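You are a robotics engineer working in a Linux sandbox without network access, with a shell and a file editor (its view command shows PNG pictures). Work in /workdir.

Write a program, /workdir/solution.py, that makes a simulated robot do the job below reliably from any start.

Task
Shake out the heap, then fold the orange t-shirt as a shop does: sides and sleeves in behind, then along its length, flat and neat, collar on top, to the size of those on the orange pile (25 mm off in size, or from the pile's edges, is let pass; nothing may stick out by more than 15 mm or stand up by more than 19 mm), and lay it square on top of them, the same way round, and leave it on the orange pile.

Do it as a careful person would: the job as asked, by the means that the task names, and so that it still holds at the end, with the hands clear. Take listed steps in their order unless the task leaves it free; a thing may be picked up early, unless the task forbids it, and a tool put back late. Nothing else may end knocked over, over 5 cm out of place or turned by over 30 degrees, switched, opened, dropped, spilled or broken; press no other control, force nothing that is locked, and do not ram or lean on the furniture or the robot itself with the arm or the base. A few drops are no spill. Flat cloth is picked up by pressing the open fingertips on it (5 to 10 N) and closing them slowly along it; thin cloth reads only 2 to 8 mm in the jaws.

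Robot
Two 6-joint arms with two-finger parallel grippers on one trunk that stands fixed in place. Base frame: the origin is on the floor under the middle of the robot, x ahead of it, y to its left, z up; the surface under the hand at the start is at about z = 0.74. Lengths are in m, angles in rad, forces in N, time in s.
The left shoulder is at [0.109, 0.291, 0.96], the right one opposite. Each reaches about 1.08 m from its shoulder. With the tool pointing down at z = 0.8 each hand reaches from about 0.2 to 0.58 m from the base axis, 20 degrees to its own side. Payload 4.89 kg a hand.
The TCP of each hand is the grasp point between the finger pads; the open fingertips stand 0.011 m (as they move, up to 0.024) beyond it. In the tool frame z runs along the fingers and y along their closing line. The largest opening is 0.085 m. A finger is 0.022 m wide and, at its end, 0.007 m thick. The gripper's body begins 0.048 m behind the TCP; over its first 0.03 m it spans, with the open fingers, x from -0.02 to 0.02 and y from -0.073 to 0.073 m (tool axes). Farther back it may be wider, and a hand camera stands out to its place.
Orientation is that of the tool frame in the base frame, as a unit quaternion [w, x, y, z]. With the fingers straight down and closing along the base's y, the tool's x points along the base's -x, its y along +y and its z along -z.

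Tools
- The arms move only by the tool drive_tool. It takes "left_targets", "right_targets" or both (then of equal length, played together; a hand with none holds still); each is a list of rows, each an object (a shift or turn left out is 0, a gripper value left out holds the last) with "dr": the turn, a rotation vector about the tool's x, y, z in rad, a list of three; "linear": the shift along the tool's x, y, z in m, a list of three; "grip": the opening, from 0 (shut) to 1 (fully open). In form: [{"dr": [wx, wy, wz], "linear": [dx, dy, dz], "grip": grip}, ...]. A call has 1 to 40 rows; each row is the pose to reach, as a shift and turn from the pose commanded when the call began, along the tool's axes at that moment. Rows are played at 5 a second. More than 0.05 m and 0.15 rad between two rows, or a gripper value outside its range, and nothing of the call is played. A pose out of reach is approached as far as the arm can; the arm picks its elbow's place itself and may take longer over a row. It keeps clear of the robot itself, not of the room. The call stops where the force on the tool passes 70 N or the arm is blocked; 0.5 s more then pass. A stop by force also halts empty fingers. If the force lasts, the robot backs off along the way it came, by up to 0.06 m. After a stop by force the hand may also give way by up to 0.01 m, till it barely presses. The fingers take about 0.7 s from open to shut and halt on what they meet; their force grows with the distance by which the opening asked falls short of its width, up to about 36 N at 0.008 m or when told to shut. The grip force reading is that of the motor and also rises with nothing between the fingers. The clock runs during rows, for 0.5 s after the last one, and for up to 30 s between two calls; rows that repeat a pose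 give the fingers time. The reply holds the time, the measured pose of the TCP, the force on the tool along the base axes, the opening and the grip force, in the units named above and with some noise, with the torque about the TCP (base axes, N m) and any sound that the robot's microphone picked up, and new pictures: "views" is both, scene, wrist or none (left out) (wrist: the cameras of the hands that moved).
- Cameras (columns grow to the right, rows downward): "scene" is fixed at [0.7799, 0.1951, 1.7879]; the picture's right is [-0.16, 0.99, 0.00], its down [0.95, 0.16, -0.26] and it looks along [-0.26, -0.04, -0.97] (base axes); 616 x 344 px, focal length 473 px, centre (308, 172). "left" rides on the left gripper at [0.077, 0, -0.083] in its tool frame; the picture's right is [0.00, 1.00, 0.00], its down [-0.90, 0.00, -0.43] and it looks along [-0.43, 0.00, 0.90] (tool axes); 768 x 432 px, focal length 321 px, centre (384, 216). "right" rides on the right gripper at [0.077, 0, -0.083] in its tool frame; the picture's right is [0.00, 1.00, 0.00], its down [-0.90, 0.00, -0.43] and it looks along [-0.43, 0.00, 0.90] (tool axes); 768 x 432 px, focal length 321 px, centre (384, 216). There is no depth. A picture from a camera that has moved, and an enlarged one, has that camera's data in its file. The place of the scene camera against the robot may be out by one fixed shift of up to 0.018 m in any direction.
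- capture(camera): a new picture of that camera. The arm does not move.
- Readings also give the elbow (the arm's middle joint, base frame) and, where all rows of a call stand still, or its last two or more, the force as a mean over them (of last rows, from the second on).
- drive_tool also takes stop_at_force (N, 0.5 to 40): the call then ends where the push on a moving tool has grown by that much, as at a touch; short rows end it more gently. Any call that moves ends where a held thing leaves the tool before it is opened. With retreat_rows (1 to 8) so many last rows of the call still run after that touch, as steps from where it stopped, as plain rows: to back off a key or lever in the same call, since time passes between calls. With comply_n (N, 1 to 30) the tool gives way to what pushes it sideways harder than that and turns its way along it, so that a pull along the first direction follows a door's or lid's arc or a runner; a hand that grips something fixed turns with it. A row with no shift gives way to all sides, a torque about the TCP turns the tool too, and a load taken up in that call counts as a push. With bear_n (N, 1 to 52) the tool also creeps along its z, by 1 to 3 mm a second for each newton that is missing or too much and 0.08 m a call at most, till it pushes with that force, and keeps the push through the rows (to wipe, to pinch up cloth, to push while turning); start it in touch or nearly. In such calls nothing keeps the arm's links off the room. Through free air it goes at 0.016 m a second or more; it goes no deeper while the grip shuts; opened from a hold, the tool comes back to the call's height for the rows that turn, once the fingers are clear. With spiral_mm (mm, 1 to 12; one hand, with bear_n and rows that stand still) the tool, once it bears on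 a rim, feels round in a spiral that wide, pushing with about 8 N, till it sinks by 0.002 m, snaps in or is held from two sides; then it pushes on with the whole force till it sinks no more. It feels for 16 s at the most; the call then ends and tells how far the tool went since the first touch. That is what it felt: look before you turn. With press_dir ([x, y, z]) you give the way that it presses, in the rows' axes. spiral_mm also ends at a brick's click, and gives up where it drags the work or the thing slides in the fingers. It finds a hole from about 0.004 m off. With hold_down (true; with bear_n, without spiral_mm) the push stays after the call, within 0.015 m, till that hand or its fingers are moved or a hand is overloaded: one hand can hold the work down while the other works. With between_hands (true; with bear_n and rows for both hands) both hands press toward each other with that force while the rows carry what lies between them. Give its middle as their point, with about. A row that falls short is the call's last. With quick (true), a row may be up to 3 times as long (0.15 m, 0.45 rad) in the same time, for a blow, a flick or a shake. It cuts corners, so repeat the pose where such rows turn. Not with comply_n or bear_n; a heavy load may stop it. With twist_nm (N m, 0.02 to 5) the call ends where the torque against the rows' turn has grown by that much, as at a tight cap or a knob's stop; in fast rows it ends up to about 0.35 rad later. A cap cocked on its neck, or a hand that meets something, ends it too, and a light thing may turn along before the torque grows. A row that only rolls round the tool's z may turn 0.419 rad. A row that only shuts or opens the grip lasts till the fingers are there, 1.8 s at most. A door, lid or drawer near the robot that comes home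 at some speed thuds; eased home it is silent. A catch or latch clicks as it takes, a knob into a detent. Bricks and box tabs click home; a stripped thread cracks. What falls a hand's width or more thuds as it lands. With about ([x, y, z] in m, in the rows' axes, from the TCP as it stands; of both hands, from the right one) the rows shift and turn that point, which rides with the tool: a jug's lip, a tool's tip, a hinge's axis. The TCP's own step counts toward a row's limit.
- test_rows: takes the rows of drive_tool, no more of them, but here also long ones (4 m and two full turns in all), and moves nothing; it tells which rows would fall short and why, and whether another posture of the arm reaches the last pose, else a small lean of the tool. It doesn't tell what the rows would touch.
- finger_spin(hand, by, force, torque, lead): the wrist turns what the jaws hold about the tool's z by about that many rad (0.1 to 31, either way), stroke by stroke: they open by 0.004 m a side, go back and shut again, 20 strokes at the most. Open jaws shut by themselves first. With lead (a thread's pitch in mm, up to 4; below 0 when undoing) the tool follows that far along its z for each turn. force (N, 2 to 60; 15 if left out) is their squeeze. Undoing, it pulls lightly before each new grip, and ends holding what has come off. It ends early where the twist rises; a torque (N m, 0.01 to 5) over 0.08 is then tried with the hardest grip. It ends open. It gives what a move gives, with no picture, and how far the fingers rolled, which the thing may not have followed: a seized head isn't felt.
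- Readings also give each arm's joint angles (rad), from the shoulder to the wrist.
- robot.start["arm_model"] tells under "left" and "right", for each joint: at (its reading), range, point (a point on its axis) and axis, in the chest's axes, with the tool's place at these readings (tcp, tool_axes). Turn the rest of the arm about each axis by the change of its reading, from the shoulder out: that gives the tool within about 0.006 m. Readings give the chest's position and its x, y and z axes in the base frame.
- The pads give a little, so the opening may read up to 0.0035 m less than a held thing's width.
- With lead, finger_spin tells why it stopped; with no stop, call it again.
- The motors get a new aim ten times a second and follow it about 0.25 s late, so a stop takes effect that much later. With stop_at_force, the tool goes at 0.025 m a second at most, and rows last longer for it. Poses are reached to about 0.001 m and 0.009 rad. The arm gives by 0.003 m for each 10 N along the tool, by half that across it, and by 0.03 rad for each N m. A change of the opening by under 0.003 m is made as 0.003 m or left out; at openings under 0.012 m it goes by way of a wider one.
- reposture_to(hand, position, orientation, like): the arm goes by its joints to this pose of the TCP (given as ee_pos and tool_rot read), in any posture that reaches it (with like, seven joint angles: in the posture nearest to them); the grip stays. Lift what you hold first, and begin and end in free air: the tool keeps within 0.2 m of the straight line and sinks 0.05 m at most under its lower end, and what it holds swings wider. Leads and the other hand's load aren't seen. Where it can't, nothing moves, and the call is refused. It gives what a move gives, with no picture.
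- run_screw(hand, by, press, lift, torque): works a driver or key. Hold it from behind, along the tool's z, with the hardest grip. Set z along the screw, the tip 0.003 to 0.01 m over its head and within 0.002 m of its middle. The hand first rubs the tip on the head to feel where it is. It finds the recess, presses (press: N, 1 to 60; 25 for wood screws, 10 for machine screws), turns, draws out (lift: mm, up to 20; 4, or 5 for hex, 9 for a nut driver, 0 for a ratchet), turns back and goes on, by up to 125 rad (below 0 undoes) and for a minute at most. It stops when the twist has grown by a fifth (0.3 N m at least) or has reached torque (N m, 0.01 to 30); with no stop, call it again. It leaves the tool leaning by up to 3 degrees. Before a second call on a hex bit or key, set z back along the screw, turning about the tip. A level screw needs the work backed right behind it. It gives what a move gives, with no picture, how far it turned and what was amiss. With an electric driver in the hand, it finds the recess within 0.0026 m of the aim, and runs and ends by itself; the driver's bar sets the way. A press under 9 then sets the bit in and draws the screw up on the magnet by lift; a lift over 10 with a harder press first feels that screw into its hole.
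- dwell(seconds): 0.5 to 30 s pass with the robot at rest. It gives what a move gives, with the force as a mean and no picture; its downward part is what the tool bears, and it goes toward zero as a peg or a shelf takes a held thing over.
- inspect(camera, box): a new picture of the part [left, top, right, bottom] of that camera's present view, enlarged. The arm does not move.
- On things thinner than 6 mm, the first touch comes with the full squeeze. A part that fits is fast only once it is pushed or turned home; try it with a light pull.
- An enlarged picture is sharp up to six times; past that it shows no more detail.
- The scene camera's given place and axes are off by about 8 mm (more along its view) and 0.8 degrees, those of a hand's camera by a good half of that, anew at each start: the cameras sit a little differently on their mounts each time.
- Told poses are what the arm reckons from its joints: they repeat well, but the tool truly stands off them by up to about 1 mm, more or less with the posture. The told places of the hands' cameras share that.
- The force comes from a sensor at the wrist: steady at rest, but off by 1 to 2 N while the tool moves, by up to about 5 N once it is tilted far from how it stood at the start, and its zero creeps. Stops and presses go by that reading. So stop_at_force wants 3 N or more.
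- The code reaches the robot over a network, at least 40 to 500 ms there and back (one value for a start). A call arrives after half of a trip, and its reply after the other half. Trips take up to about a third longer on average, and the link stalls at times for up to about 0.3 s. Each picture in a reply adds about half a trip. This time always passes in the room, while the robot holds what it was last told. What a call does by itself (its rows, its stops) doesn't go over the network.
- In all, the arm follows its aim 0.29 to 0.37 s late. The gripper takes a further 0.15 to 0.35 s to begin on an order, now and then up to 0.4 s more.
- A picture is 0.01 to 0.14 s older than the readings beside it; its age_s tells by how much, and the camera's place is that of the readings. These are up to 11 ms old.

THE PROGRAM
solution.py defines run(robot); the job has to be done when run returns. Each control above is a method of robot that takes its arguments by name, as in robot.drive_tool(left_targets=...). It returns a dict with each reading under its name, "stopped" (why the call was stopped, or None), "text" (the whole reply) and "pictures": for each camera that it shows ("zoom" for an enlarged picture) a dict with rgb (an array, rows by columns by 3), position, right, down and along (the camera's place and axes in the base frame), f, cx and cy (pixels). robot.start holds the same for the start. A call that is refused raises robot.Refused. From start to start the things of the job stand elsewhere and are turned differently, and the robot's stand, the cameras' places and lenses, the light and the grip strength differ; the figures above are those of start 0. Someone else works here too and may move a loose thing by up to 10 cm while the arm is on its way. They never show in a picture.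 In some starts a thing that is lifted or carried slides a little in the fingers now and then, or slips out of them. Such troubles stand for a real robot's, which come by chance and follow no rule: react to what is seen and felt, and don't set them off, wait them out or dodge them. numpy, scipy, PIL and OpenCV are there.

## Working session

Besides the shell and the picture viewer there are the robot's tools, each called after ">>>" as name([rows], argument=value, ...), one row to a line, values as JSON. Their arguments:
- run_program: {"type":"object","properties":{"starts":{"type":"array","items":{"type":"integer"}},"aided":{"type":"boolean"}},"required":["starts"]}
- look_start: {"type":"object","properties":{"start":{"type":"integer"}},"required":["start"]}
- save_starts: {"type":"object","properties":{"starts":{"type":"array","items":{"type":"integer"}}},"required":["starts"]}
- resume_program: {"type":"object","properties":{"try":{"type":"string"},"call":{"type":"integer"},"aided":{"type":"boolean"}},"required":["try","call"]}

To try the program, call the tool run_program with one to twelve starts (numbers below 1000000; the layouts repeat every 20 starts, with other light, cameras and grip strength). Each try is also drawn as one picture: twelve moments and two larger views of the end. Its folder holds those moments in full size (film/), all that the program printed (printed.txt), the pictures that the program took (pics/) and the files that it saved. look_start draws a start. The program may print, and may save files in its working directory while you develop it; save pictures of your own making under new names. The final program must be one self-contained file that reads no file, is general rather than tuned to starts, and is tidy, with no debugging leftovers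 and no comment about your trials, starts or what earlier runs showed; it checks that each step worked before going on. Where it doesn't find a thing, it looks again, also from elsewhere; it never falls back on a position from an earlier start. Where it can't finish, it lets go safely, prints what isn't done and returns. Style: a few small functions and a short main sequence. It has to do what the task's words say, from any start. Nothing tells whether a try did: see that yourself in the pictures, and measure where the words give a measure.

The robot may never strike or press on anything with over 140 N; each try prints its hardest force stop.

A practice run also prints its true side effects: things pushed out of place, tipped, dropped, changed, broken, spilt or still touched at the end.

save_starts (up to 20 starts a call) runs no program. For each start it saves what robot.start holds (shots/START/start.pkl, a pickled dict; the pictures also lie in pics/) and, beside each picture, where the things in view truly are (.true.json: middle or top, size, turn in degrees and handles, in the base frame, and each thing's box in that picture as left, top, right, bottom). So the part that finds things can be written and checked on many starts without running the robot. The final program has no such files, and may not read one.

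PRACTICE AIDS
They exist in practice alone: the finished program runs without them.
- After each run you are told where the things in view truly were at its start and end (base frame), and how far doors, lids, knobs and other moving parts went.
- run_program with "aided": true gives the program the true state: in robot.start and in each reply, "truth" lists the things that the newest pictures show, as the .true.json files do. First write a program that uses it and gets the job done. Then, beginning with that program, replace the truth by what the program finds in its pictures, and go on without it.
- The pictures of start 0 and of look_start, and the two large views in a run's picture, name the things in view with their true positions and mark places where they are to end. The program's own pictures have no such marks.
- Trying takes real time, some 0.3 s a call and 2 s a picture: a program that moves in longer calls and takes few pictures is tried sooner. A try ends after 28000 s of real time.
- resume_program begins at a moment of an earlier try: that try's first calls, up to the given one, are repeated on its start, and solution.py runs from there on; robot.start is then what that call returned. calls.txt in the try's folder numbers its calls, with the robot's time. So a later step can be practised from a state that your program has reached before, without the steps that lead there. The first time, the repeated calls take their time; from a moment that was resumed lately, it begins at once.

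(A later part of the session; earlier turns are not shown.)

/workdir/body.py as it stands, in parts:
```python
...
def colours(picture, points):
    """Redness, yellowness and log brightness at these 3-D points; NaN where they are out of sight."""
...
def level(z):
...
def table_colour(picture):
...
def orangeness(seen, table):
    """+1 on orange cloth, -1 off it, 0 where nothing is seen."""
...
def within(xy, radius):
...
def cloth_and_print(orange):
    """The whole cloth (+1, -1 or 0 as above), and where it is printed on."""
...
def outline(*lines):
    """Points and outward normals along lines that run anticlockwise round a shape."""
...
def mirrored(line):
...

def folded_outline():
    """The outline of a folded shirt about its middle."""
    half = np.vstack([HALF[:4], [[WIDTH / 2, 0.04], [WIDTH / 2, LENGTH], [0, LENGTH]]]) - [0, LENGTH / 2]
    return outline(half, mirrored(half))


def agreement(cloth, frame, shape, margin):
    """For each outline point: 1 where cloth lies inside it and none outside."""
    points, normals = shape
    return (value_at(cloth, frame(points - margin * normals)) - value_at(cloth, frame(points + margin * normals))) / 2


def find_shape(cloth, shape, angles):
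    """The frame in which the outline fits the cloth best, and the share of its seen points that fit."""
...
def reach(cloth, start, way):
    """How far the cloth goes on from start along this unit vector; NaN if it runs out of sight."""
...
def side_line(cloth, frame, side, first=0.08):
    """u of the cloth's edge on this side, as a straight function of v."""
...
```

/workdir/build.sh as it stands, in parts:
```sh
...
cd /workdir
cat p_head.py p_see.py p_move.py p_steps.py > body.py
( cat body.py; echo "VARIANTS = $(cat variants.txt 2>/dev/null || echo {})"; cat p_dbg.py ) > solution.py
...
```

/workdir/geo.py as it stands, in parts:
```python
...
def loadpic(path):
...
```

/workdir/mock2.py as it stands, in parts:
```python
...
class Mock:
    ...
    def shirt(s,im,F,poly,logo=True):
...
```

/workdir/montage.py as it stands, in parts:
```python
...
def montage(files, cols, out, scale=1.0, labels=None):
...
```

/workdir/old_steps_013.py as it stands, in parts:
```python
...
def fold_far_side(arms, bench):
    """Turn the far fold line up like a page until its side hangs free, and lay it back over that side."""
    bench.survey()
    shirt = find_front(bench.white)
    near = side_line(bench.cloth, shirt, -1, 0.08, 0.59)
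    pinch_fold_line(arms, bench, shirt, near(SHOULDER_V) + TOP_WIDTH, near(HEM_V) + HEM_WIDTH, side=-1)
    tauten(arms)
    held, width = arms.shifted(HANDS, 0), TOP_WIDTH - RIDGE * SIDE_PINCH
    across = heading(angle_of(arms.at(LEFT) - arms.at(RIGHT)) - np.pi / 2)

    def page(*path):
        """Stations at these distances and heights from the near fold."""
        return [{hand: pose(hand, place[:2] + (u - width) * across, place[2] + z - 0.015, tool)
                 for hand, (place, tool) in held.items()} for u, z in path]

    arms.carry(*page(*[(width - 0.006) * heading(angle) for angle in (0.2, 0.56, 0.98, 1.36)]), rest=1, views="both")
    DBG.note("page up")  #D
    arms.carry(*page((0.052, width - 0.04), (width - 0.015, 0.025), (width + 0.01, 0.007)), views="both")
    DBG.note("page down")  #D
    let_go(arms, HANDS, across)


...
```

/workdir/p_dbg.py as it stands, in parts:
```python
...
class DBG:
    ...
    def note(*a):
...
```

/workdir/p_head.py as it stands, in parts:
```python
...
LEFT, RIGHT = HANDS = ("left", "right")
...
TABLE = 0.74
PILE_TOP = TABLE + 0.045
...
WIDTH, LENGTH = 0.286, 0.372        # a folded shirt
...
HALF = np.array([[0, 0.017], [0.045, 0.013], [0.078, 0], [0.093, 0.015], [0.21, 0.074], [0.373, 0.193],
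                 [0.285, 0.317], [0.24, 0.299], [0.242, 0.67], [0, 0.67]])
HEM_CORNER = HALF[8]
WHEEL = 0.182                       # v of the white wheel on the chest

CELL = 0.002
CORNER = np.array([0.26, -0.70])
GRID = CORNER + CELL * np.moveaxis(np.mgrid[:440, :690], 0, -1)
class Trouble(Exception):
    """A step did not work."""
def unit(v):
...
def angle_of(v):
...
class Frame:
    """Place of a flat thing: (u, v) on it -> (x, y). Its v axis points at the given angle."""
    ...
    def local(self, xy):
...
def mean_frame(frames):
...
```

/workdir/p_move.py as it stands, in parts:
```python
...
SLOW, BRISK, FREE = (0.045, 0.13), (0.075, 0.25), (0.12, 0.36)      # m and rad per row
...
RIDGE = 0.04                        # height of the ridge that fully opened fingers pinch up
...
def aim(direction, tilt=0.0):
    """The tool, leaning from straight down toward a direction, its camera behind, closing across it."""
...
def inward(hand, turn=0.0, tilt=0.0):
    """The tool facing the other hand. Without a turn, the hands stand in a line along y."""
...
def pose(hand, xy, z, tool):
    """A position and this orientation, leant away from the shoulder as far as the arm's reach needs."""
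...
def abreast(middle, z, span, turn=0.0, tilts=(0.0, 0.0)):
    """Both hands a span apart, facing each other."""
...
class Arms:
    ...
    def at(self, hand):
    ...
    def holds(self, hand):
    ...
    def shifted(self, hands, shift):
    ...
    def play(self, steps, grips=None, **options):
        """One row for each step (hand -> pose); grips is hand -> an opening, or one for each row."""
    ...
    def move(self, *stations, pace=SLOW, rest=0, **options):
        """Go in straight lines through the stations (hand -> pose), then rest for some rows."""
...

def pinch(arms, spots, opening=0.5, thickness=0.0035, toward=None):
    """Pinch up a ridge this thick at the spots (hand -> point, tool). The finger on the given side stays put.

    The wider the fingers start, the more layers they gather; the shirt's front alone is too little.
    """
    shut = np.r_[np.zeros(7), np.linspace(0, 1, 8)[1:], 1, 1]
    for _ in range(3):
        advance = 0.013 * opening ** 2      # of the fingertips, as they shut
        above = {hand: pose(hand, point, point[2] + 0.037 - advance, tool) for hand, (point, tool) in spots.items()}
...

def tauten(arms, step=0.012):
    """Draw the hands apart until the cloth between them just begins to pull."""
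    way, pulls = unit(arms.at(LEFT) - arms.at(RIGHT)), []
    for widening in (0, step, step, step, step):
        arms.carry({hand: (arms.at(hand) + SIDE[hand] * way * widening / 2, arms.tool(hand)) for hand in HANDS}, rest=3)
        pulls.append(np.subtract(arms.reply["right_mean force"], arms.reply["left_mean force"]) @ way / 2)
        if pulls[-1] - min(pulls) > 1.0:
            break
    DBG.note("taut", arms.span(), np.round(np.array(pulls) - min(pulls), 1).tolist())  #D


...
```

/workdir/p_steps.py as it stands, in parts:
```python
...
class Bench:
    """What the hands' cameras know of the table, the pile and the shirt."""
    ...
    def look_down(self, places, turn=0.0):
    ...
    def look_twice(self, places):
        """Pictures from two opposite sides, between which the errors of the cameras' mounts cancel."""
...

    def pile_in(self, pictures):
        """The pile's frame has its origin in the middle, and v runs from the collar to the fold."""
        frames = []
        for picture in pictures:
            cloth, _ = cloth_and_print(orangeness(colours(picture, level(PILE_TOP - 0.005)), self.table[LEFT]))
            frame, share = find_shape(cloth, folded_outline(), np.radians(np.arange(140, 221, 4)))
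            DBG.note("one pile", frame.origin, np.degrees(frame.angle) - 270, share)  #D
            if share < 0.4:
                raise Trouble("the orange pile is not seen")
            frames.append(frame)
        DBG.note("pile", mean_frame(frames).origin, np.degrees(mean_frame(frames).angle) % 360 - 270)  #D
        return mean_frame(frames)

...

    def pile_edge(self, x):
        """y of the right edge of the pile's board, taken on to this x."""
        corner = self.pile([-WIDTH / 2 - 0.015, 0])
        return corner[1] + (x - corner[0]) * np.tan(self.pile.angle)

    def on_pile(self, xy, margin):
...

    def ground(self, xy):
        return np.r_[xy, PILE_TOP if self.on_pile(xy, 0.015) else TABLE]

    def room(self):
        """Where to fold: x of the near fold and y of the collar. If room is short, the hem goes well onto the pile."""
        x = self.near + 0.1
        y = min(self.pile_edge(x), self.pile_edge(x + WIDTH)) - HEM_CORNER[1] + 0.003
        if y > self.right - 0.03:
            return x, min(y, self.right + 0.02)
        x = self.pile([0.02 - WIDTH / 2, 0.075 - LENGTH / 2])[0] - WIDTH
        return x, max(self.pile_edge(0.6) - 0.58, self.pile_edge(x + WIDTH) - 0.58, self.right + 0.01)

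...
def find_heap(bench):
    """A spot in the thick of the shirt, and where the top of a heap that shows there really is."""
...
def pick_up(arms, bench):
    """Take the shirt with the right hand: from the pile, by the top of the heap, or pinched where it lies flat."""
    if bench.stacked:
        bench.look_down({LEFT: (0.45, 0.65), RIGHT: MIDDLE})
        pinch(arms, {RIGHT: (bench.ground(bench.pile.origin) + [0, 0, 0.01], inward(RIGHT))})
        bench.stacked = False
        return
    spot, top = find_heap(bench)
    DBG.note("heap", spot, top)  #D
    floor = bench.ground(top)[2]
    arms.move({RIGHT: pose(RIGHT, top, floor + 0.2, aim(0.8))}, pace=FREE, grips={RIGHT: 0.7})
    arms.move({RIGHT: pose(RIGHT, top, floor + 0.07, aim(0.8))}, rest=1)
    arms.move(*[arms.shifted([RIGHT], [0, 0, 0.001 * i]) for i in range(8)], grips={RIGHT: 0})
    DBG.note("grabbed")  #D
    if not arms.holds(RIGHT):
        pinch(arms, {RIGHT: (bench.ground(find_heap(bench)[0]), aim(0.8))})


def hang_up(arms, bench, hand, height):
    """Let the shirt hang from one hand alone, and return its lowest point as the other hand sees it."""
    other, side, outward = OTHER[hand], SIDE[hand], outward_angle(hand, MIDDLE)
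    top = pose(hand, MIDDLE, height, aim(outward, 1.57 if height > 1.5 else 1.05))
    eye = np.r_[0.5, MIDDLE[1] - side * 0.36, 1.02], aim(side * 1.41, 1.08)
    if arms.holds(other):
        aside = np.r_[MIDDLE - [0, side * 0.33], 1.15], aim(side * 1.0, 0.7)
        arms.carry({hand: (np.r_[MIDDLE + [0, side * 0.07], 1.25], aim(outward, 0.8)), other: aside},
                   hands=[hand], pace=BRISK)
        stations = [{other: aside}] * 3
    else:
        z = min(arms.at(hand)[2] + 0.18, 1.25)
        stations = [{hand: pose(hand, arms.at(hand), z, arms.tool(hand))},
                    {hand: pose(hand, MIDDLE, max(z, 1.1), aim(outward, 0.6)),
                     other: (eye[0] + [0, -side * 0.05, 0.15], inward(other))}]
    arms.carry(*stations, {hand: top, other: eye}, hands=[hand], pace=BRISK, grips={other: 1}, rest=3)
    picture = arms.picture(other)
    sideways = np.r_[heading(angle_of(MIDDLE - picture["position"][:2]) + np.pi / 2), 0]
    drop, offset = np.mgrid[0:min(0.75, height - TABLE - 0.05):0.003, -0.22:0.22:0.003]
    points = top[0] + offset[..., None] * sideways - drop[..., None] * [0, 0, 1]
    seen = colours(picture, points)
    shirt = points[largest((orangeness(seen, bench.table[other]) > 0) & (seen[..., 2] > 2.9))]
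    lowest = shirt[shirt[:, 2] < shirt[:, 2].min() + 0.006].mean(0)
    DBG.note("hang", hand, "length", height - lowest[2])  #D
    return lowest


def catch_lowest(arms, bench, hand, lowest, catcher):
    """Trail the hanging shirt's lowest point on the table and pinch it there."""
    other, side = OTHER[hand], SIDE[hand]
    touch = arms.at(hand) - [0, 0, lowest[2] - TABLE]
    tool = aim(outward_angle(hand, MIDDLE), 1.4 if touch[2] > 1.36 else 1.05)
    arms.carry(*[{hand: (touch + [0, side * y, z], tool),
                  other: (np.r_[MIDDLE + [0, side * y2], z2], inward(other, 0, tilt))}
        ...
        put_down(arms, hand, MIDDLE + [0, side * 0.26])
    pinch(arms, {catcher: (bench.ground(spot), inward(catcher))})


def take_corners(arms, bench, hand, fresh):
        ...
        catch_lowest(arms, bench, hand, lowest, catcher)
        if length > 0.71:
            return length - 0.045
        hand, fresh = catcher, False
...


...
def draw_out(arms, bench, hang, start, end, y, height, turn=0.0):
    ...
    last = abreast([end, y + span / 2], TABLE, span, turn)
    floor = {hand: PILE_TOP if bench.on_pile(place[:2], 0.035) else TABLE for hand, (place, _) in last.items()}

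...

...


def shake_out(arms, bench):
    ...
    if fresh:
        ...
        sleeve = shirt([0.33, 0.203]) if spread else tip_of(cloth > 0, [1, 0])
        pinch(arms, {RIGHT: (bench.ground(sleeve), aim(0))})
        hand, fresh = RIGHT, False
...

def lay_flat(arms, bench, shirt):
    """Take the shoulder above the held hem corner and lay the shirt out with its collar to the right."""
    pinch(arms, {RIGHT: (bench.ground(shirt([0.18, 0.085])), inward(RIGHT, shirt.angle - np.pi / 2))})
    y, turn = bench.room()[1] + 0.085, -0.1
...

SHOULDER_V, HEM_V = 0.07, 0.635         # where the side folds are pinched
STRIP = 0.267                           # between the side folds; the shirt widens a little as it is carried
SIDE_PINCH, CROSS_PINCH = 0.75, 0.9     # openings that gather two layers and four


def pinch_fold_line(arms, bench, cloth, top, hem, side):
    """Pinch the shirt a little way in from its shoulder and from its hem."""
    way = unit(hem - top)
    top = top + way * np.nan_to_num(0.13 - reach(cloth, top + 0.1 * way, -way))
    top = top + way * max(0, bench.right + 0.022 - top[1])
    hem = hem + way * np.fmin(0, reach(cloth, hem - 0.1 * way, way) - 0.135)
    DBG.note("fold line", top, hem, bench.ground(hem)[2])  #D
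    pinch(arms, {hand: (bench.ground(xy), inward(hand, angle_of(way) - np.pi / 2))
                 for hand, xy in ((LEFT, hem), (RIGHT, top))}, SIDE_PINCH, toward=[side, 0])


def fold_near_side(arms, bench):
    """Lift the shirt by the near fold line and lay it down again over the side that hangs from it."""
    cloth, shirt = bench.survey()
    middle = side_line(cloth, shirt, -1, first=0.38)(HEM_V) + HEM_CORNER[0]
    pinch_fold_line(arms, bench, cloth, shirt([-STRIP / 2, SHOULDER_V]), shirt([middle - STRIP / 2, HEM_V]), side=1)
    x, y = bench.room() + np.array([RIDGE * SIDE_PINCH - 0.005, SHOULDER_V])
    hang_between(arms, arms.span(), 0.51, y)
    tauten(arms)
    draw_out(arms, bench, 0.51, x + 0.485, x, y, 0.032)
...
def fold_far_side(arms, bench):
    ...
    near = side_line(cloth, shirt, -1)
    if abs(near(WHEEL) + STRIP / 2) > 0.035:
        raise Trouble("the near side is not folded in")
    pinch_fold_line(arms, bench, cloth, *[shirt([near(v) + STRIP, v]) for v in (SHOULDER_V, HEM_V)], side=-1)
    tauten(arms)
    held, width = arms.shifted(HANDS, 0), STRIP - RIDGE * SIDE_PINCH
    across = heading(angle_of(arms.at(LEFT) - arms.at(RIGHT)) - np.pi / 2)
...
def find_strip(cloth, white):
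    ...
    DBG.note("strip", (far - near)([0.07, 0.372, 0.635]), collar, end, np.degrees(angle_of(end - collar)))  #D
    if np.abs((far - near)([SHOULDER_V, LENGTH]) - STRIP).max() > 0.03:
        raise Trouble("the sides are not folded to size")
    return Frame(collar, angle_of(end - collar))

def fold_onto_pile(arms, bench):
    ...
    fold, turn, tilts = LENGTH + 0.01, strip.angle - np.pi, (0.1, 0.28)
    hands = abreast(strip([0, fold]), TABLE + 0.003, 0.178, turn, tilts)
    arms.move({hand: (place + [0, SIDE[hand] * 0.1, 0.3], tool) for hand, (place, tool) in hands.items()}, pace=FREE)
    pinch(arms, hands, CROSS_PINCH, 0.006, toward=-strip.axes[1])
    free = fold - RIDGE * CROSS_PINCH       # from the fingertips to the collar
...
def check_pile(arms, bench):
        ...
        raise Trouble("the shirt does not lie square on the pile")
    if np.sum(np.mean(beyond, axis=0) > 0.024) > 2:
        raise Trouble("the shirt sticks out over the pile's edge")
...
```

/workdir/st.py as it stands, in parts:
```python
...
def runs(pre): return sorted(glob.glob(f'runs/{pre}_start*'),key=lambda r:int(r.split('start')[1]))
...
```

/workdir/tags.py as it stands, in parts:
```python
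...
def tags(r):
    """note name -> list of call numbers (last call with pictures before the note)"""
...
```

```bash
cd /workdir && python - <<'E'
def sub(f,a,b):
    s=open(f).read(); assert s.count(a)==1,(f,a,s.count(a)); open(f,'w').write(s.replace(a,b))
def between(f,a,b,new):
    s=open(f).read(); i=s.index(a); j=s.index(b,i); open(f,'w').write(s[:i]+new+s[j:])
sub('p_head.py','''HEM_CORNER = HALF[8]
''','''HEM_CORNER = HALF[8]
# The same for a folded shirt, about its middle.
FOLDED = np.array([[0, -0.156], [0.045, -0.162], [0.072, -0.174], [0.087, -0.159], [0.138, -0.142],
                   [0.138, 0.179], [0, 0.179]])
''')
between('p_see.py','def folded_outline','def agreement','')
s=open('p_steps.py').read().replace('folded_outline()','outline(FOLDED, mirrored(FOLDED))'); open('p_steps.py','w').write(s)
between('p_steps.py','    def pile_in(','    def pile_edge','''    def pile_in(self, pictures, around, radius, least):
        """The pile's frame has its origin in the middle, and v runs from the collar to the fold."""
        frames = []
        for picture in pictures:
            cloth, _ = cloth_and_print(orangeness(colours(picture, level(PILE_TOP - 0.005)), self.table[LEFT]))
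            frame, share = find_shape(cloth * within(around, radius + 0.26), outline(FOLDED, mirrored(FOLDED)),
                                      np.radians(np.arange(140, 221, 4)))
            DBG.note("one pile", frame.origin, np.degrees(frame.angle) - 270, share)  #D
            if share < least or np.linalg.norm(frame.origin - around) > radius:
                raise Trouble("the orange pile is not seen")
            frames.append(frame)
        DBG.note("pile", mean_frame(frames).origin, np.degrees(mean_frame(frames).angle) % 360 - 270)  #D
        return mean_frame(frames)

    def find_pile(self):
        for place in ((0.6, 0.4), (0.62, 0.2), (0.7, 0.55)):
            with suppress(Trouble):
                rough = self.pile_in(self.look_down({LEFT: place}).values(), place, 0.35, 0.55).origin
                return self.pile_in(self.look_twice({LEFT: rough})[LEFT], rough, 0.05, 0.55)
        raise Trouble("the orange pile is not seen")

    def follow_pile(self, pictures):
        """Take the pile's new place if it has plainly moved; the old one was measured with no shirt lying on it."""
        with suppress(Trouble):
            now, ends = self.pile_in(pictures, self.pile.origin, 0.13, 0.5), [[0, -0.15], [0, 0.15]]
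            if np.linalg.norm(now(ends) - self.pile(ends), axis=1).max() > 0.015:
                DBG.note("pile moved")  #D
                self.pile = now

''')
sub('p_steps.py','''    def ground(self, xy):
        return np.r_[xy, PILE_TOP if self.on_pile(xy, 0.015) else TABLE]''','''    def ground(self, xy, margin=0.008):
        return PILE_TOP if self.on_pile(xy, margin) else TABLE''')
sub('p_steps.py','max(self.pile_edge(0.6) - 0.58, self.pile_edge(x + WIDTH) - 0.58, self.right + 0.01)','max(self.pile_edge(0.6) - 0.555, self.pile_edge(x + WIDTH) - 0.555, self.right + 0.01)')
sub('p_steps.py','floor = {hand: PILE_TOP if bench.on_pile(place[:2], 0.035) else TABLE for hand, (place, _) in last.items()}','floor = {hand: bench.ground(place[:2], 0.035) for hand, (place, _) in last.items()}')
sub('p_steps.py','pinch(arms, {RIGHT: (bench.ground(bench.pile.origin) + [0, 0, 0.01], inward(RIGHT))})','pinch(arms, bench, {RIGHT: (bench.pile.origin, inward(RIGHT))})')
sub('p_steps.py','floor = bench.ground(top)[2]','floor = bench.ground(top)')
sub('p_steps.py','pinch(arms, {RIGHT: (bench.ground(find_heap(bench)[0]), aim(0.8))})','pinch(arms, bench, {RIGHT: (find_heap(bench)[0], aim(0.8))})')
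sub('p_steps.py','pinch(arms, {catcher: (bench.ground(spot), inward(catcher))})','pinch(arms, bench, {catcher: (spot, inward(catcher))})')
sub('p_steps.py','pinch(arms, {RIGHT: (bench.ground(sleeve), aim(0))})','pinch(arms, bench, {RIGHT: (sleeve, aim(0))})')
sub('p_steps.py','pinch(arms, {RIGHT: (bench.ground(shirt([0.18, 0.085])), inward','pinch(arms, bench, {RIGHT: (shirt([0.18, 0.085]), inward')
sub('p_steps.py','''    drop, offset = np.mgrid[0:min(0.75, height - TABLE - 0.05):0.003, -0.22:0.22:0.003]
''','''    floor = 0.91 if other == RIGHT and height > 1.5 else TABLE + 0.07       # the right hand sees the pile behind it
    drop, offset = np.mgrid[0:height - floor:0.003, -0.22:0.22:0.003]
''')
sub('p_steps.py','''        if length > 0.71:
            return length - 0.045''','''        if length > 0.69:
            return min(length - 0.045, 0.7)''')
between('p_steps.py','SHOULDER_V, HEM_V =','def fold_near_side','''SHOULDER_V, HEM_V = 0.07, 0.635         # where the side folds are pinched
TOP_WIDTH, HEM_WIDTH = 0.262, 0.254     # between the side folds; the shirt widens a little as it is carried
SIDE_PINCH, CROSS_PINCH = 0.75, 0.9     # openings that gather two layers and four


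def hem_spot(shirt, edge, inset):
    """The point near the hem that lies this far in from the shirt's near edge, measured square to that edge."""
    return Frame(shirt([edge(LENGTH), LENGTH]), shirt.angle - np.arctan(edge[1]))([inset, HEM_V - LENGTH])


def pinch_fold_line(arms, bench, cloth, top, hem, side):
    """Pinch the shirt a little way in from its shoulder and from its hem."""
    way = unit(hem - top)
    top = top + way * np.nan_to_num(0.13 - reach(cloth, top + 0.1 * way, -way))
    top = top + way * max(0, bench.right + 0.022 - top[1])
    # On the pile the hem does not show, and it falls short by the step that it climbs.
    unseen = -0.02 if bench.on_pile(hem, 0.015) else 0
    hem = hem + way * min(0.03, np.nan_to_num(reach(cloth, hem - 0.1 * way, way) - 0.135, nan=unseen))
    DBG.note("fold line", top, hem, bench.ground(hem))  #D
    tools = {hand: inward(hand, angle_of(way) - np.pi / 2) for hand in HANDS}
    pinch(arms, bench, {LEFT: (hem, tools[LEFT]), RIGHT: (top, tools[RIGHT])}, SIDE_PINCH, toward=[side, 0])


''')
sub('p_steps.py','''    middle = side_line(cloth, shirt, -1, first=0.38)(HEM_V) + HEM_CORNER[0]
    pinch_fold_line(arms, bench, cloth, shirt([-STRIP / 2, SHOULDER_V]), shirt([middle - STRIP / 2, HEM_V]), side=1)
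''','''    hem = hem_spot(shirt, side_line(cloth, shirt, -1, first=0.36), HEM_CORNER[0] - TOP_WIDTH / 2)
    pinch_fold_line(arms, bench, cloth, shirt([-TOP_WIDTH / 2, SHOULDER_V]), hem, side=1)
''')
sub('p_steps.py','if abs(near(WHEEL) + STRIP / 2) > 0.035:','if abs(near(WHEEL) + TOP_WIDTH / 2) > 0.035:')
sub('p_steps.py','''    pinch_fold_line(arms, bench, cloth, *[shirt([near(v) + STRIP, v]) for v in (SHOULDER_V, HEM_V)], side=-1)
''','''    top = shirt([near(SHOULDER_V) + TOP_WIDTH, SHOULDER_V])
    pinch_fold_line(arms, bench, cloth, top, hem_spot(shirt, near, HEM_WIDTH), side=-1)
''')
sub('p_steps.py','0), STRIP - RIDGE','0), TOP_WIDTH - RIDGE')
sub('p_steps.py','''    if np.abs((far - near)([SHOULDER_V, LENGTH]) - STRIP).max() > 0.03:
        raise Trouble("the sides are not folded to size")
''','''    if np.abs((far - near)([SHOULDER_V, LENGTH]) - TOP_WIDTH).max() > 0.028 or abs((near + far)[1] / 2) > 0.14:
        raise Trouble("the sides are not folded straight and to size")
''')
sub('p_steps.py','''    hands = abreast(strip([0, fold]), TABLE + 0.003, 0.178, turn, tilts)''','''    hands = abreast(strip([0, fold]), TABLE, 0.16, turn, tilts)''')
sub('p_steps.py','''    pinch(arms, hands, CROSS_PINCH, 0.006, toward=-strip.axes[1])''','''    pinch(arms, bench, {hand: (place[:2], tool) for hand, (place, tool) in hands.items()},
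          CROSS_PINCH, thickness=0.006, toward=-strip.axes[1])''')
sub('p_steps.py','np.mean(beyond, axis=0) > 0.024','np.mean(beyond, axis=0) > 0.021')
between('p_move.py','def pinch(','def tauten','''def pinch(arms, bench, spots, opening=0.5, thickness=0.0035, toward=None):
    """Pinch up a ridge this thick at the spots (hand -> xy, tool). The finger on the given side stays put.

    The wider the fingers start, the more layers they gather; the shirt's front alone is too little.
    """
    shut = np.r_[np.zeros(7), np.linspace(0, 1, 8)[1:], 1, 1]
    middle = np.mean([xy for xy, _ in spots.values()], axis=0)
    for _ in range(3):
        advance = 0.013 * opening ** 2      # of the fingertips, as they shut
        above = {hand: pose(hand, xy, bench.ground(xy) + thickness + 0.0335 - advance, tool)
                 for hand, (xy, tool) in spots.items()}
        arms.move({hand: (place + [0, 0, 0.06], tool) for hand, (place, tool) in above.items()},
                  pace=FREE, grips=dict.fromkeys(spots, opening), rest=1)
        arms.move(above)
        slide = {hand: arms.tool(hand)[:, 1] * RIDGE * opening for hand in spots}
        slide = {hand: way * (0.5 if toward is None else np.sign(way[:2] @ toward)) for hand, way in slide.items()}
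        rises = 0.6 * advance * (1 - (1 - np.r_[0, shut[:-1]]) ** 2)
        arms.play([{hand: (arms.at(hand) + share * slide[hand] + [0, 0, rise], arms.tool(hand)) for hand in spots}
                   for share, rise in zip(shut, rises)], dict.fromkeys(spots, opening * (1 - shut)), bear_n=7)
        with suppress(Trouble):             # a miss shows in the fingers
            arms.move(*[arms.shifted(spots, [0, 0, z]) for z in (0.001, 0.002, 0.003, 0.006, 0.015)],
                      views="wrist",  #D
                      grips=dict.fromkeys(spots, 0), rest=1)
        DBG.note("pinched", {hand: round(1000 * arms.thickness(hand), 1) for hand in spots})  #D
        # Try again wider, further from the shirt's edge, and after what was gathered.
        spots = {hand: (xy + 0.09 * (middle - xy) + arms.holds(hand) * slide[hand][:2] / 2, tool)
                 for hand, (xy, tool) in spots.items() if arms.thickness(hand) < thickness}
        opening = min(1, opening + 0.15)
        if not spots:
            return
    if not all(map(arms.holds, spots)):
        raise Trouble("the cloth could not be pinched up")


''')
E
./build.sh; cat > t9.py <<'E'
import sys
from tags import *
import body as P
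from body import *
notes=[]
P.DBG=type('D',(),{'note':staticmethod(lambda *a:notes.append(a)),'save':staticmethod(lambda *a:None)})
got={}
def fake(arms,bench,spots,*a,**k): got.update(spots); raise StopIteration
P.pinch=fake
ims=[];lab=[];E=[]
for r in runs('013')+runs('014'):
    s=r.split('start')[1]; T,own=tags(r)
    th=json.load(open(f'shots/{int(s)%20}/pics/000_scene.true.json'))['things']
    B=Frame(th[0]['top'][:2],np.radians(th[0]['yaw']+270))
    b=Bench.__new__(Bench); b.table={h:table_colour(loadpic(f'{r}/pics/001_{h}.png')) for h in HANDS}
    b.near,b.right=[float(x) for x in [l for l in open(r+'/log.txt') if l.startswith('# bench')][0].split()[2:]]
    lk=T['looked']; k=2 if '014' in r else 1; L=lambda n,h='left':loadpic(f'{r}/pics/{n:03d}_{h}.png')
    notes.clear(); rough=b.pile_in([L(lk[k-1])],(0.6,0.4),.35,.55); b.pile=b.pile_in([L(n) for n in lk[k:k+2]],rough.origin,.05,.55)
    err=lambda f:np.round(np.r_[1000*B.local(f.origin),np.degrees(f.angle-B.angle)],1).tolist()
    line=f'{s} {err(b.pile)}'; E.append(err(b.pile))
    if 'strip seen' in T:
        ns=[n for n in lk if n<=T['strip seen'][0]][-2:] if '014' in r else [n for n in lk if n>T['strip seen'][0]][:2]
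        try: line+=f' again {err(b.pile_in([L(n) for n in ns],b.pile.origin,.13,.5))}'
        except Trouble: line+=' again none'
    print(line,[round(n[3],2) for n in notes if n[0]=='one pile'])
    fr=T.get('front',[]); i=0
    kinds=[('near' if '0.38' else '') for _ in fr]
    lines=[l for l in open(r+'/log.txt') if l.startswith(('# front','# TROUBLE'))]; seq=[];c=0
    for l in lines:
        if l.startswith('# TROUBLE'): c=0
        else: seq.append(c); c+=1
    for n,c in zip(fr,seq):
        if c>1: continue
        b.look_down=lambda places:{h:L(n,h) for h in HANDS}
        try: (fold_near_side,fold_far_side)[c](None,b)
        except StopIteration: pass
        except Trouble as e: print('   ',s,c,e); continue
        hem=got[LEFT][0]
        if not b.on_pile(hem,.07): continue
        res=.0012; x1,y1=hem+[.14,.11]; z=b.ground(hem)+.004
        im=top(r,n,cams=('left',),x0=x1-.28,x1=x1,y0=y1-.22,y1=y1,res=res,z=z,grid=False)
        cc=np.int32([.11/res,.14/res]); cv2.rectangle(im,tuple((cc-[9,27]).tolist()),tuple((cc+[9,27]).tolist()),(0,255,0) if z>.77 else (255,0,0),1)
        ims.append(im[:233,:183]); lab.append(f'{s} {"NF"[c]}')
print(np.mean(E,0),np.std(E,0))
montage(ims,9,'v/a.png',labels=lab)
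E
python t9.py
```

```text
0 [-2.5, 3.9, 0.9] again [-1.4, 4.0, 1.0] [np.float64(0.99), np.float64(0.99), np.float64(1.0), np.float64(0.78), np.float64(0.82)]
1 [-3.2, 6.1, 0.8] again [-1.8, 5.7, 0.7] [np.float64(1.0), np.float64(1.0), np.float64(1.0), np.float64(0.8), np.float64(0.8)]
2 [0.5, 5.1, 1.0] again [-3.2, 5.1, 2.1] [np.float64(0.96), np.float64(0.96), np.float64(0.92), np.float64(0.75), np.float64(0.75)]
3 [-5.8, 4.0, 0.8] [np.float64(0.94), np.float64(1.0), np.float64(1.0)]
4 [-1.0, 4.2, 0.9] again [1.0, 4.3, 0.5] [np.float64(1.0), np.float64(1.0), np.float64(1.0), np.float64(0.79), np.float64(0.81)]
5 [-1.4, 6.8, 1.2] [np.float64(0.98), np.float64(0.98), np.float64(0.99)]
7 [-2.9, 2.4, 1.3] again [-0.6, 2.5, 0.7] [np.float64(1.0), np.float64(1.0), np.float64(1.0), np.float64(0.8), np.float64(0.8)]
8 [-5.6, 5.9, 1.0] [np.float64(0.99), np.float64(0.99), np.float64(1.0)]
12 [-0.9, 5.7, 0.8] [np.float64(0.99), np.float64(0.99), np.float64(1.0)]
15 [-5.4, 3.5, 0.8] again [-5.4, 3.5, 1.0] [np.float64(1.0), np.float64(0.99), np.float64(1.0), np.float64(0.75), np.float64(0.78)]
16 [-3.6, 3.7, 0.2] again [-3.1, 2.4, 0.4] [np.float64(0.98), np.float64(0.96), np.float64(0.98), np.float64(0.78), np.float64(0.9)]
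17 [-4.4, 6.8, 0.5] again [-3.2, 6.8, 0.6] [np.float64(1.0), np.float64(0.99), np.float64(1.0), np.float64(0.78), np.float64(0.8)]
102 [-1.6, 5.3, 0.9] again [-0.8, 5.3, 1.0] [np.float64(0.99), np.float64(0.99), np.float64(1.0), np.float64(0.78), np.float64(0.79)]
103 [-1.8, 7.2, 1.3] again [-0.7, 6.9, 1.2] [np.float64(0.99), np.float64(1.0), np.float64(1.0), np.float64(0.76), np.float64(0.79)]
105 [-3.1, 4.7, 1.2] again [-3.7, 5.0, 1.4] [np.float64(0.98), np.float64(0.98), np.float64(0.99), np.float64(0.76), np.float64(0.79)]
106 [-4.2, 4.6, 0.6] again [-1.6, 4.1, 1.5] [np.float64(0.99), np.float64(0.99), np.float64(1.0), np.float64(0.81), np.float64(0.9)]
108 [-1.4, 3.6, 0.6] [np.float64(1.0), np.float64(1.0), np.float64(1.0)]
109 [-5.9, 4.2, 0.9] again [-3.8, 3.6, 0.6] [np.float64(0.8), np.float64(1.0), np.float64(1.0), np.float64(0.75), np.float64(0.76)]
110 [1.0, 6.3, 0.2] again [1.1, -12.1, 2.4] [np.float64(0.98), np.float64(0.98), np.float64(0.98), np.float64(0.75), np.float64(0.73)]
111 [0.8, 5.2, 0.6] again [7.5, 4.5, 2.4] [np.float64(0.91), np.float64(0.94), np.float64(0.75), np.float64(0.7), np.float64(0.52)]
112 [0.2, 5.7, 1.1] again [-1.2, 6.0, 1.6] [np.float64(0.98), np.float64(0.98), np.float64(0.98), np.float64(0.75), np.float64(0.78)]
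113 [-4.5, 5.1, 0.5] [np.float64(0.99), np.float64(0.99), np.float64(1.0)]
115 [-6.0, 4.4, 0.7] again [-8.2, 4.6, 1.3] [np.float64(0.97), np.float64(0.98), np.float64(0.98), np.float64(0.76), np.float64(0.76)]
118 [-1.2, 5.1, 0.2] again [-0.3, 4.9, 0.1] [np.float64(1.0), np.float64(0.99), np.float64(1.0), np.float64(0.72), np.float64(0.72)]
[-2.6625      4.97916667  0.79166667] [2.18380641 1.17117433 0.31743328]
```

View /workdir/v/a.png

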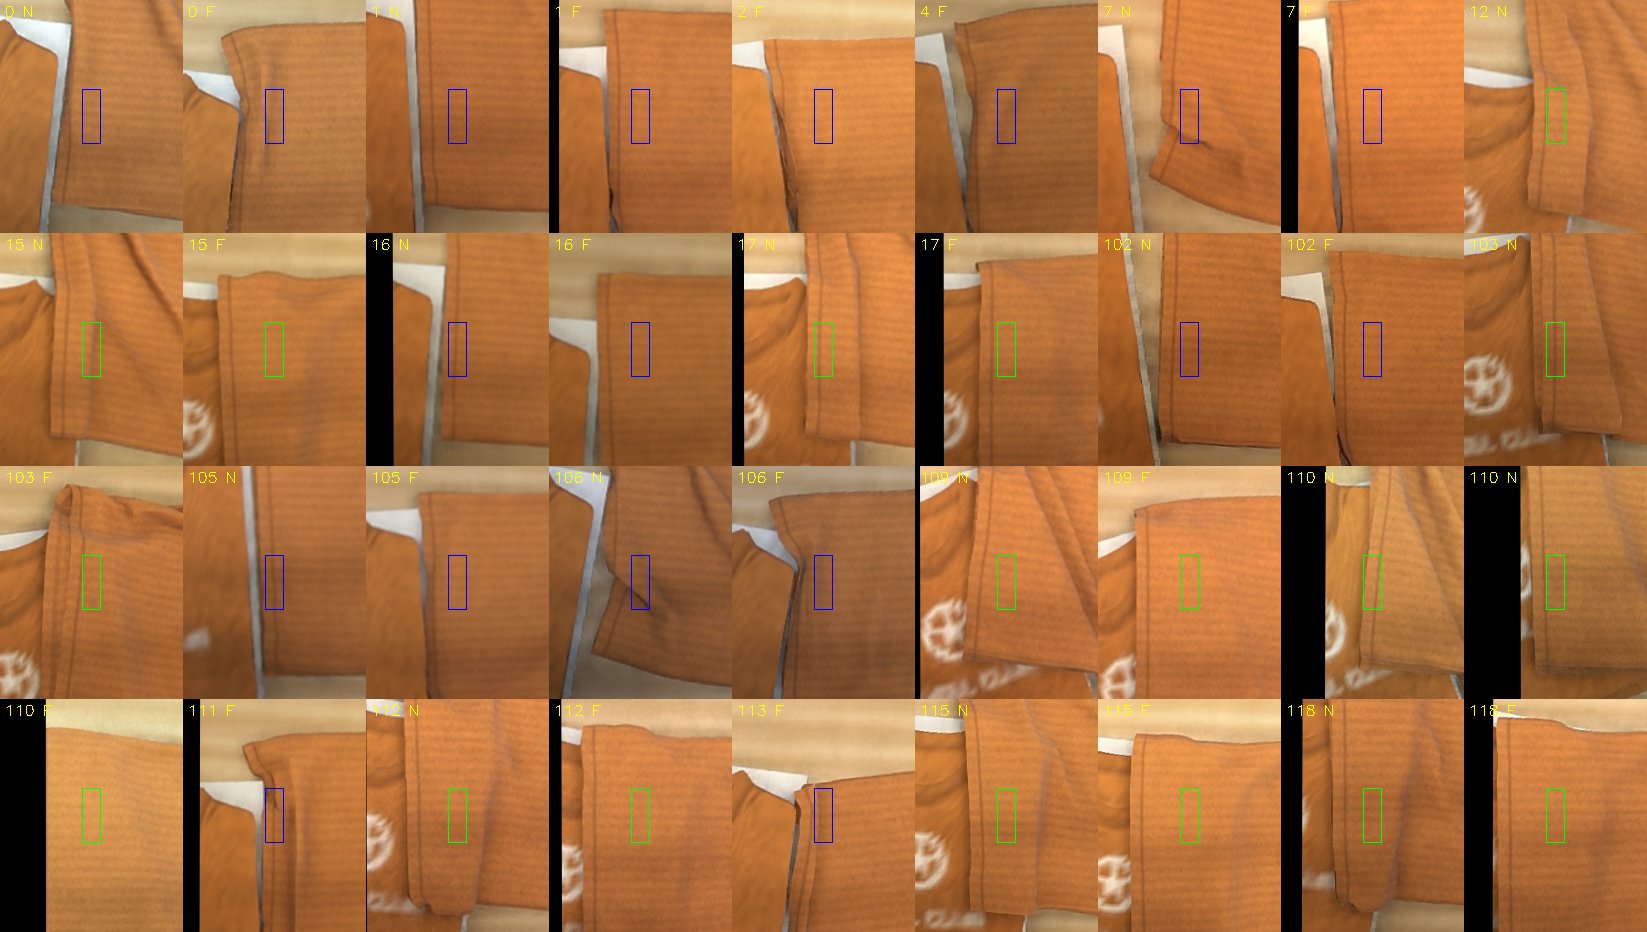

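```bash
cd /workdir && ls && cat build.sh && wc -l p_*.py && cat p_head.py p_dbg.py
```

```text
body.py
build.sh
cal.py
clear.py
e1.py
e2.py
e3.py
e_pinch.py
fin.py
fin2.py
gaps.py
geo.py
hem.py
holds.py
keep_009.py
keep_013.py
keep_014.py
kin.py
lib0.py
meas.py
mk.py
mock.py
mock2.py
montage.py
old_head_013.py
old_move_013.py
old_see_013.py
old_steps_013.py
own.py
p_dbg.py
p_head.py
p_move.py
p_see.py
p_steps.py
passes.py
pics
pilechk.py
runs
see.py
shots
solution.py
st.py
start0
strips.py
summ.py
surv.py
t1.py
t2.py
t3.py
t4.py
t5.py
t6.py
t7.py
t8.py
t9.py
tags.py
tips.py
top.py
v
variants.txt
#!/bin/bash
cd /workdir
cat p_head.py p_see.py p_move.py p_steps.py > body.py
( cat body.py; echo "VARIANTS = $(cat variants.txt 2>/dev/null || echo {})"; cat p_dbg.py ) > solution.py
cat p_head.py p_see.py > see.py
   55 p_dbg.py
   68 p_head.py
  185 p_move.py
  142 p_see.py
  434 p_steps.py
  884 total
"""Shake out the heaped t-shirt, fold it as a shop does and lay it on the orange pile.

The shirt is hung by its lowest point until the hands have two opposite corners, spread face up
with the collar to the right, and folded under three times: near side, far side, lower half.
"""
from contextlib import suppress

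import cv2
import numpy as np
from scipy import ndimage, optimize
from scipy.spatial.transform import Rotation

LEFT, RIGHT = HANDS = ("left", "right")
OTHER = {LEFT: RIGHT, RIGHT: LEFT}
SIDE = {LEFT: 1.0, RIGHT: -1.0}
ARM_BASE = {LEFT: np.array([0.06, 0.42]), RIGHT: np.array([0.06, -0.42])}
TABLE = 0.74
PILE_TOP = TABLE + 0.045
MIDDLE = np.array([0.56, -0.12])    # of the free table, where the shirt is hung up
WIDTH, LENGTH = 0.286, 0.372        # a folded shirt

# Half of the shirt's outline as (u, v): u across from its middle, v from the collar to the hem.
HALF = np.array([[0, 0.017], [0.045, 0.013], [0.078, 0], [0.093, 0.015], [0.21, 0.074], [0.373, 0.193],
                 [0.285, 0.317], [0.24, 0.299], [0.242, 0.67], [0, 0.67]])
HEM_CORNER = HALF[8]
# The same for a folded shirt, about its middle.
FOLDED = np.array([[0, -0.156], [0.045, -0.162], [0.072, -0.174], [0.087, -0.159], [0.138, -0.142],
                   [0.138, 0.179], [0, 0.179]])
WHEEL = 0.182                       # v of the white wheel on the chest

CELL = 0.002
CORNER = np.array([0.26, -0.70])
GRID = CORNER + CELL * np.moveaxis(np.mgrid[:440, :690], 0, -1)


class Trouble(Exception):
    """A step did not work."""


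def unit(v):
    return np.asarray(v, float) / np.linalg.norm(v)


def heading(angle):
    return np.array([np.cos(angle), np.sin(angle)])


def angle_of(v):
    return np.arctan2(v[1], v[0])


class Frame:
    """Place of a flat thing: (u, v) on it -> (x, y). Its v axis points at the given angle."""

    def __init__(self, origin, angle):
        self.origin, self.angle = np.asarray(origin, float), angle
        self.axes = np.array([heading(angle - np.pi / 2), heading(angle)])

    def __call__(self, uv):
        return self.origin + np.asarray(uv) @ self.axes

    def local(self, xy):
        return (np.asarray(xy) - self.origin) @ self.axes.T


def mean_frame(frames):
    return Frame(np.mean([frame.origin for frame in frames], axis=0), np.unwrap([frame.angle for frame in frames]).mean())



# ---- development only
import time, traceback
class DBG:
    n, t0, seen = 0, time.time(), {}
    redo = forced = False
    def begin(robot):
        global PATIENCE
        PATIENCE = 260
    def note(*a):
        with open("log.txt", "a") as f, np.printoptions(precision=3, suppress=True): print("#", *[round(float(x), 3) if isinstance(x, float) else x for x in a], file=f)
    def truth(reply):
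        for t in reply.get("truth") or []:
            if t["name"] == "folded orange t-shirt" and t["centre"][2] > 0.765 or t["name"] == "shirt board":
                now = np.r_[t["centre"][:2], t["yaw"] / 300]
                if np.abs(now - DBG.seen.get(t["name"], 9)).max() > 0.002:
                    DBG.seen[t["name"]] = now
                    with open("log.txt", "a") as f: print("      true", t["name"], t["centre"], t["yaw"], file=f)
            if t["name"] == "orange t-shirt":
                with open("log.txt", "a") as f: print("      own", t["own_corners"], "neck", t["neck"], "top", t["top_z"], "corners", t["corners"], file=f)
    def call(arms):
        r = arms.reply
        with open("log.txt", "a") as f:
            print("[%.0f t=%.1f]" % (time.time() - DBG.t0, r["t"]), *["%s %s F%s g%.1f/%.0f" % (h[0], np.round(r[h + "_ee_pos"], 3).tolist(), r[h + "_ft_force"], 1000 * r[h + "_finger_gap"], r[h + "_finger_force"]) for h in HANDS], r["stopped"] or "", "PIC" if r.get("pictures") else "", r["text"][:300] if "short" in r["text"] or "reach" in r["text"] else "", file=f)
        DBG.truth(r)
    def save(cloth):
        DBG.n += 1; cv2.imwrite("chart%02d.png" % DBG.n, np.uint8(128 + 100 * cloth)[::-1, ::-1]); DBG.note("chart", DBG.n)
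    def limit(arms):
        if arms.reply["t"] > 370: raise End
    def spread(arms):
        if DBG.redo: raise End
    def flat(arms, bench):
        if arms.reply["t"] < 135 and bench.pile.origin[1] < 0.24 and not DBG.forced:
            DBG.forced = True; raise Trouble("forced")
    def finish(arms, bench):
        pile, early = bench.pile, arms.reply["t"] < 265
        for v in (0.16, -0.03, -0.11):
            hands = abreast(pile([0, v]), PILE_TOP + 0.065, 0.19, pile.angle - np.pi, (0.1, 0.28))
            if v > 0: arms.move({h: (p + [0, SIDE[h] * 0.1, 0.2], t) for h, (p, t) in hands.items()}, pace=FREE, grips=dict.fromkeys(HANDS, 0.7))
            arms.move(hands, pace=FREE)
            arms.play([arms.shifted(HANDS, 0)] * 12, bear_n=7)
            arms.move(hands, views="wrist")
        arms.move(arms.shifted(HANDS, [0, 0, 0.1]), views="both"); DBG.note("patted")
        arms.move({LEFT: (np.r_[pile.origin, 1.25], inward(LEFT)), RIGHT: (np.r_[pile([-0.45, 0]), 1.15], inward(RIGHT))}, pace=FREE, grips=dict.fromkeys(HANDS, 1), views="both")
        DBG.note("after pat", pile_height(arms, bench))
        if early:
            DBG.redo = True; global PATIENCE; PATIENCE = 330; raise Trouble("forced redo")
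class End(BaseException): pass
_run = run
def run(robot):
    try: _run(robot)
    except End: DBG.note('END')
    except Exception:
        DBG.note(traceback.format_exc()); print(traceback.format_exc()[-200:])
```

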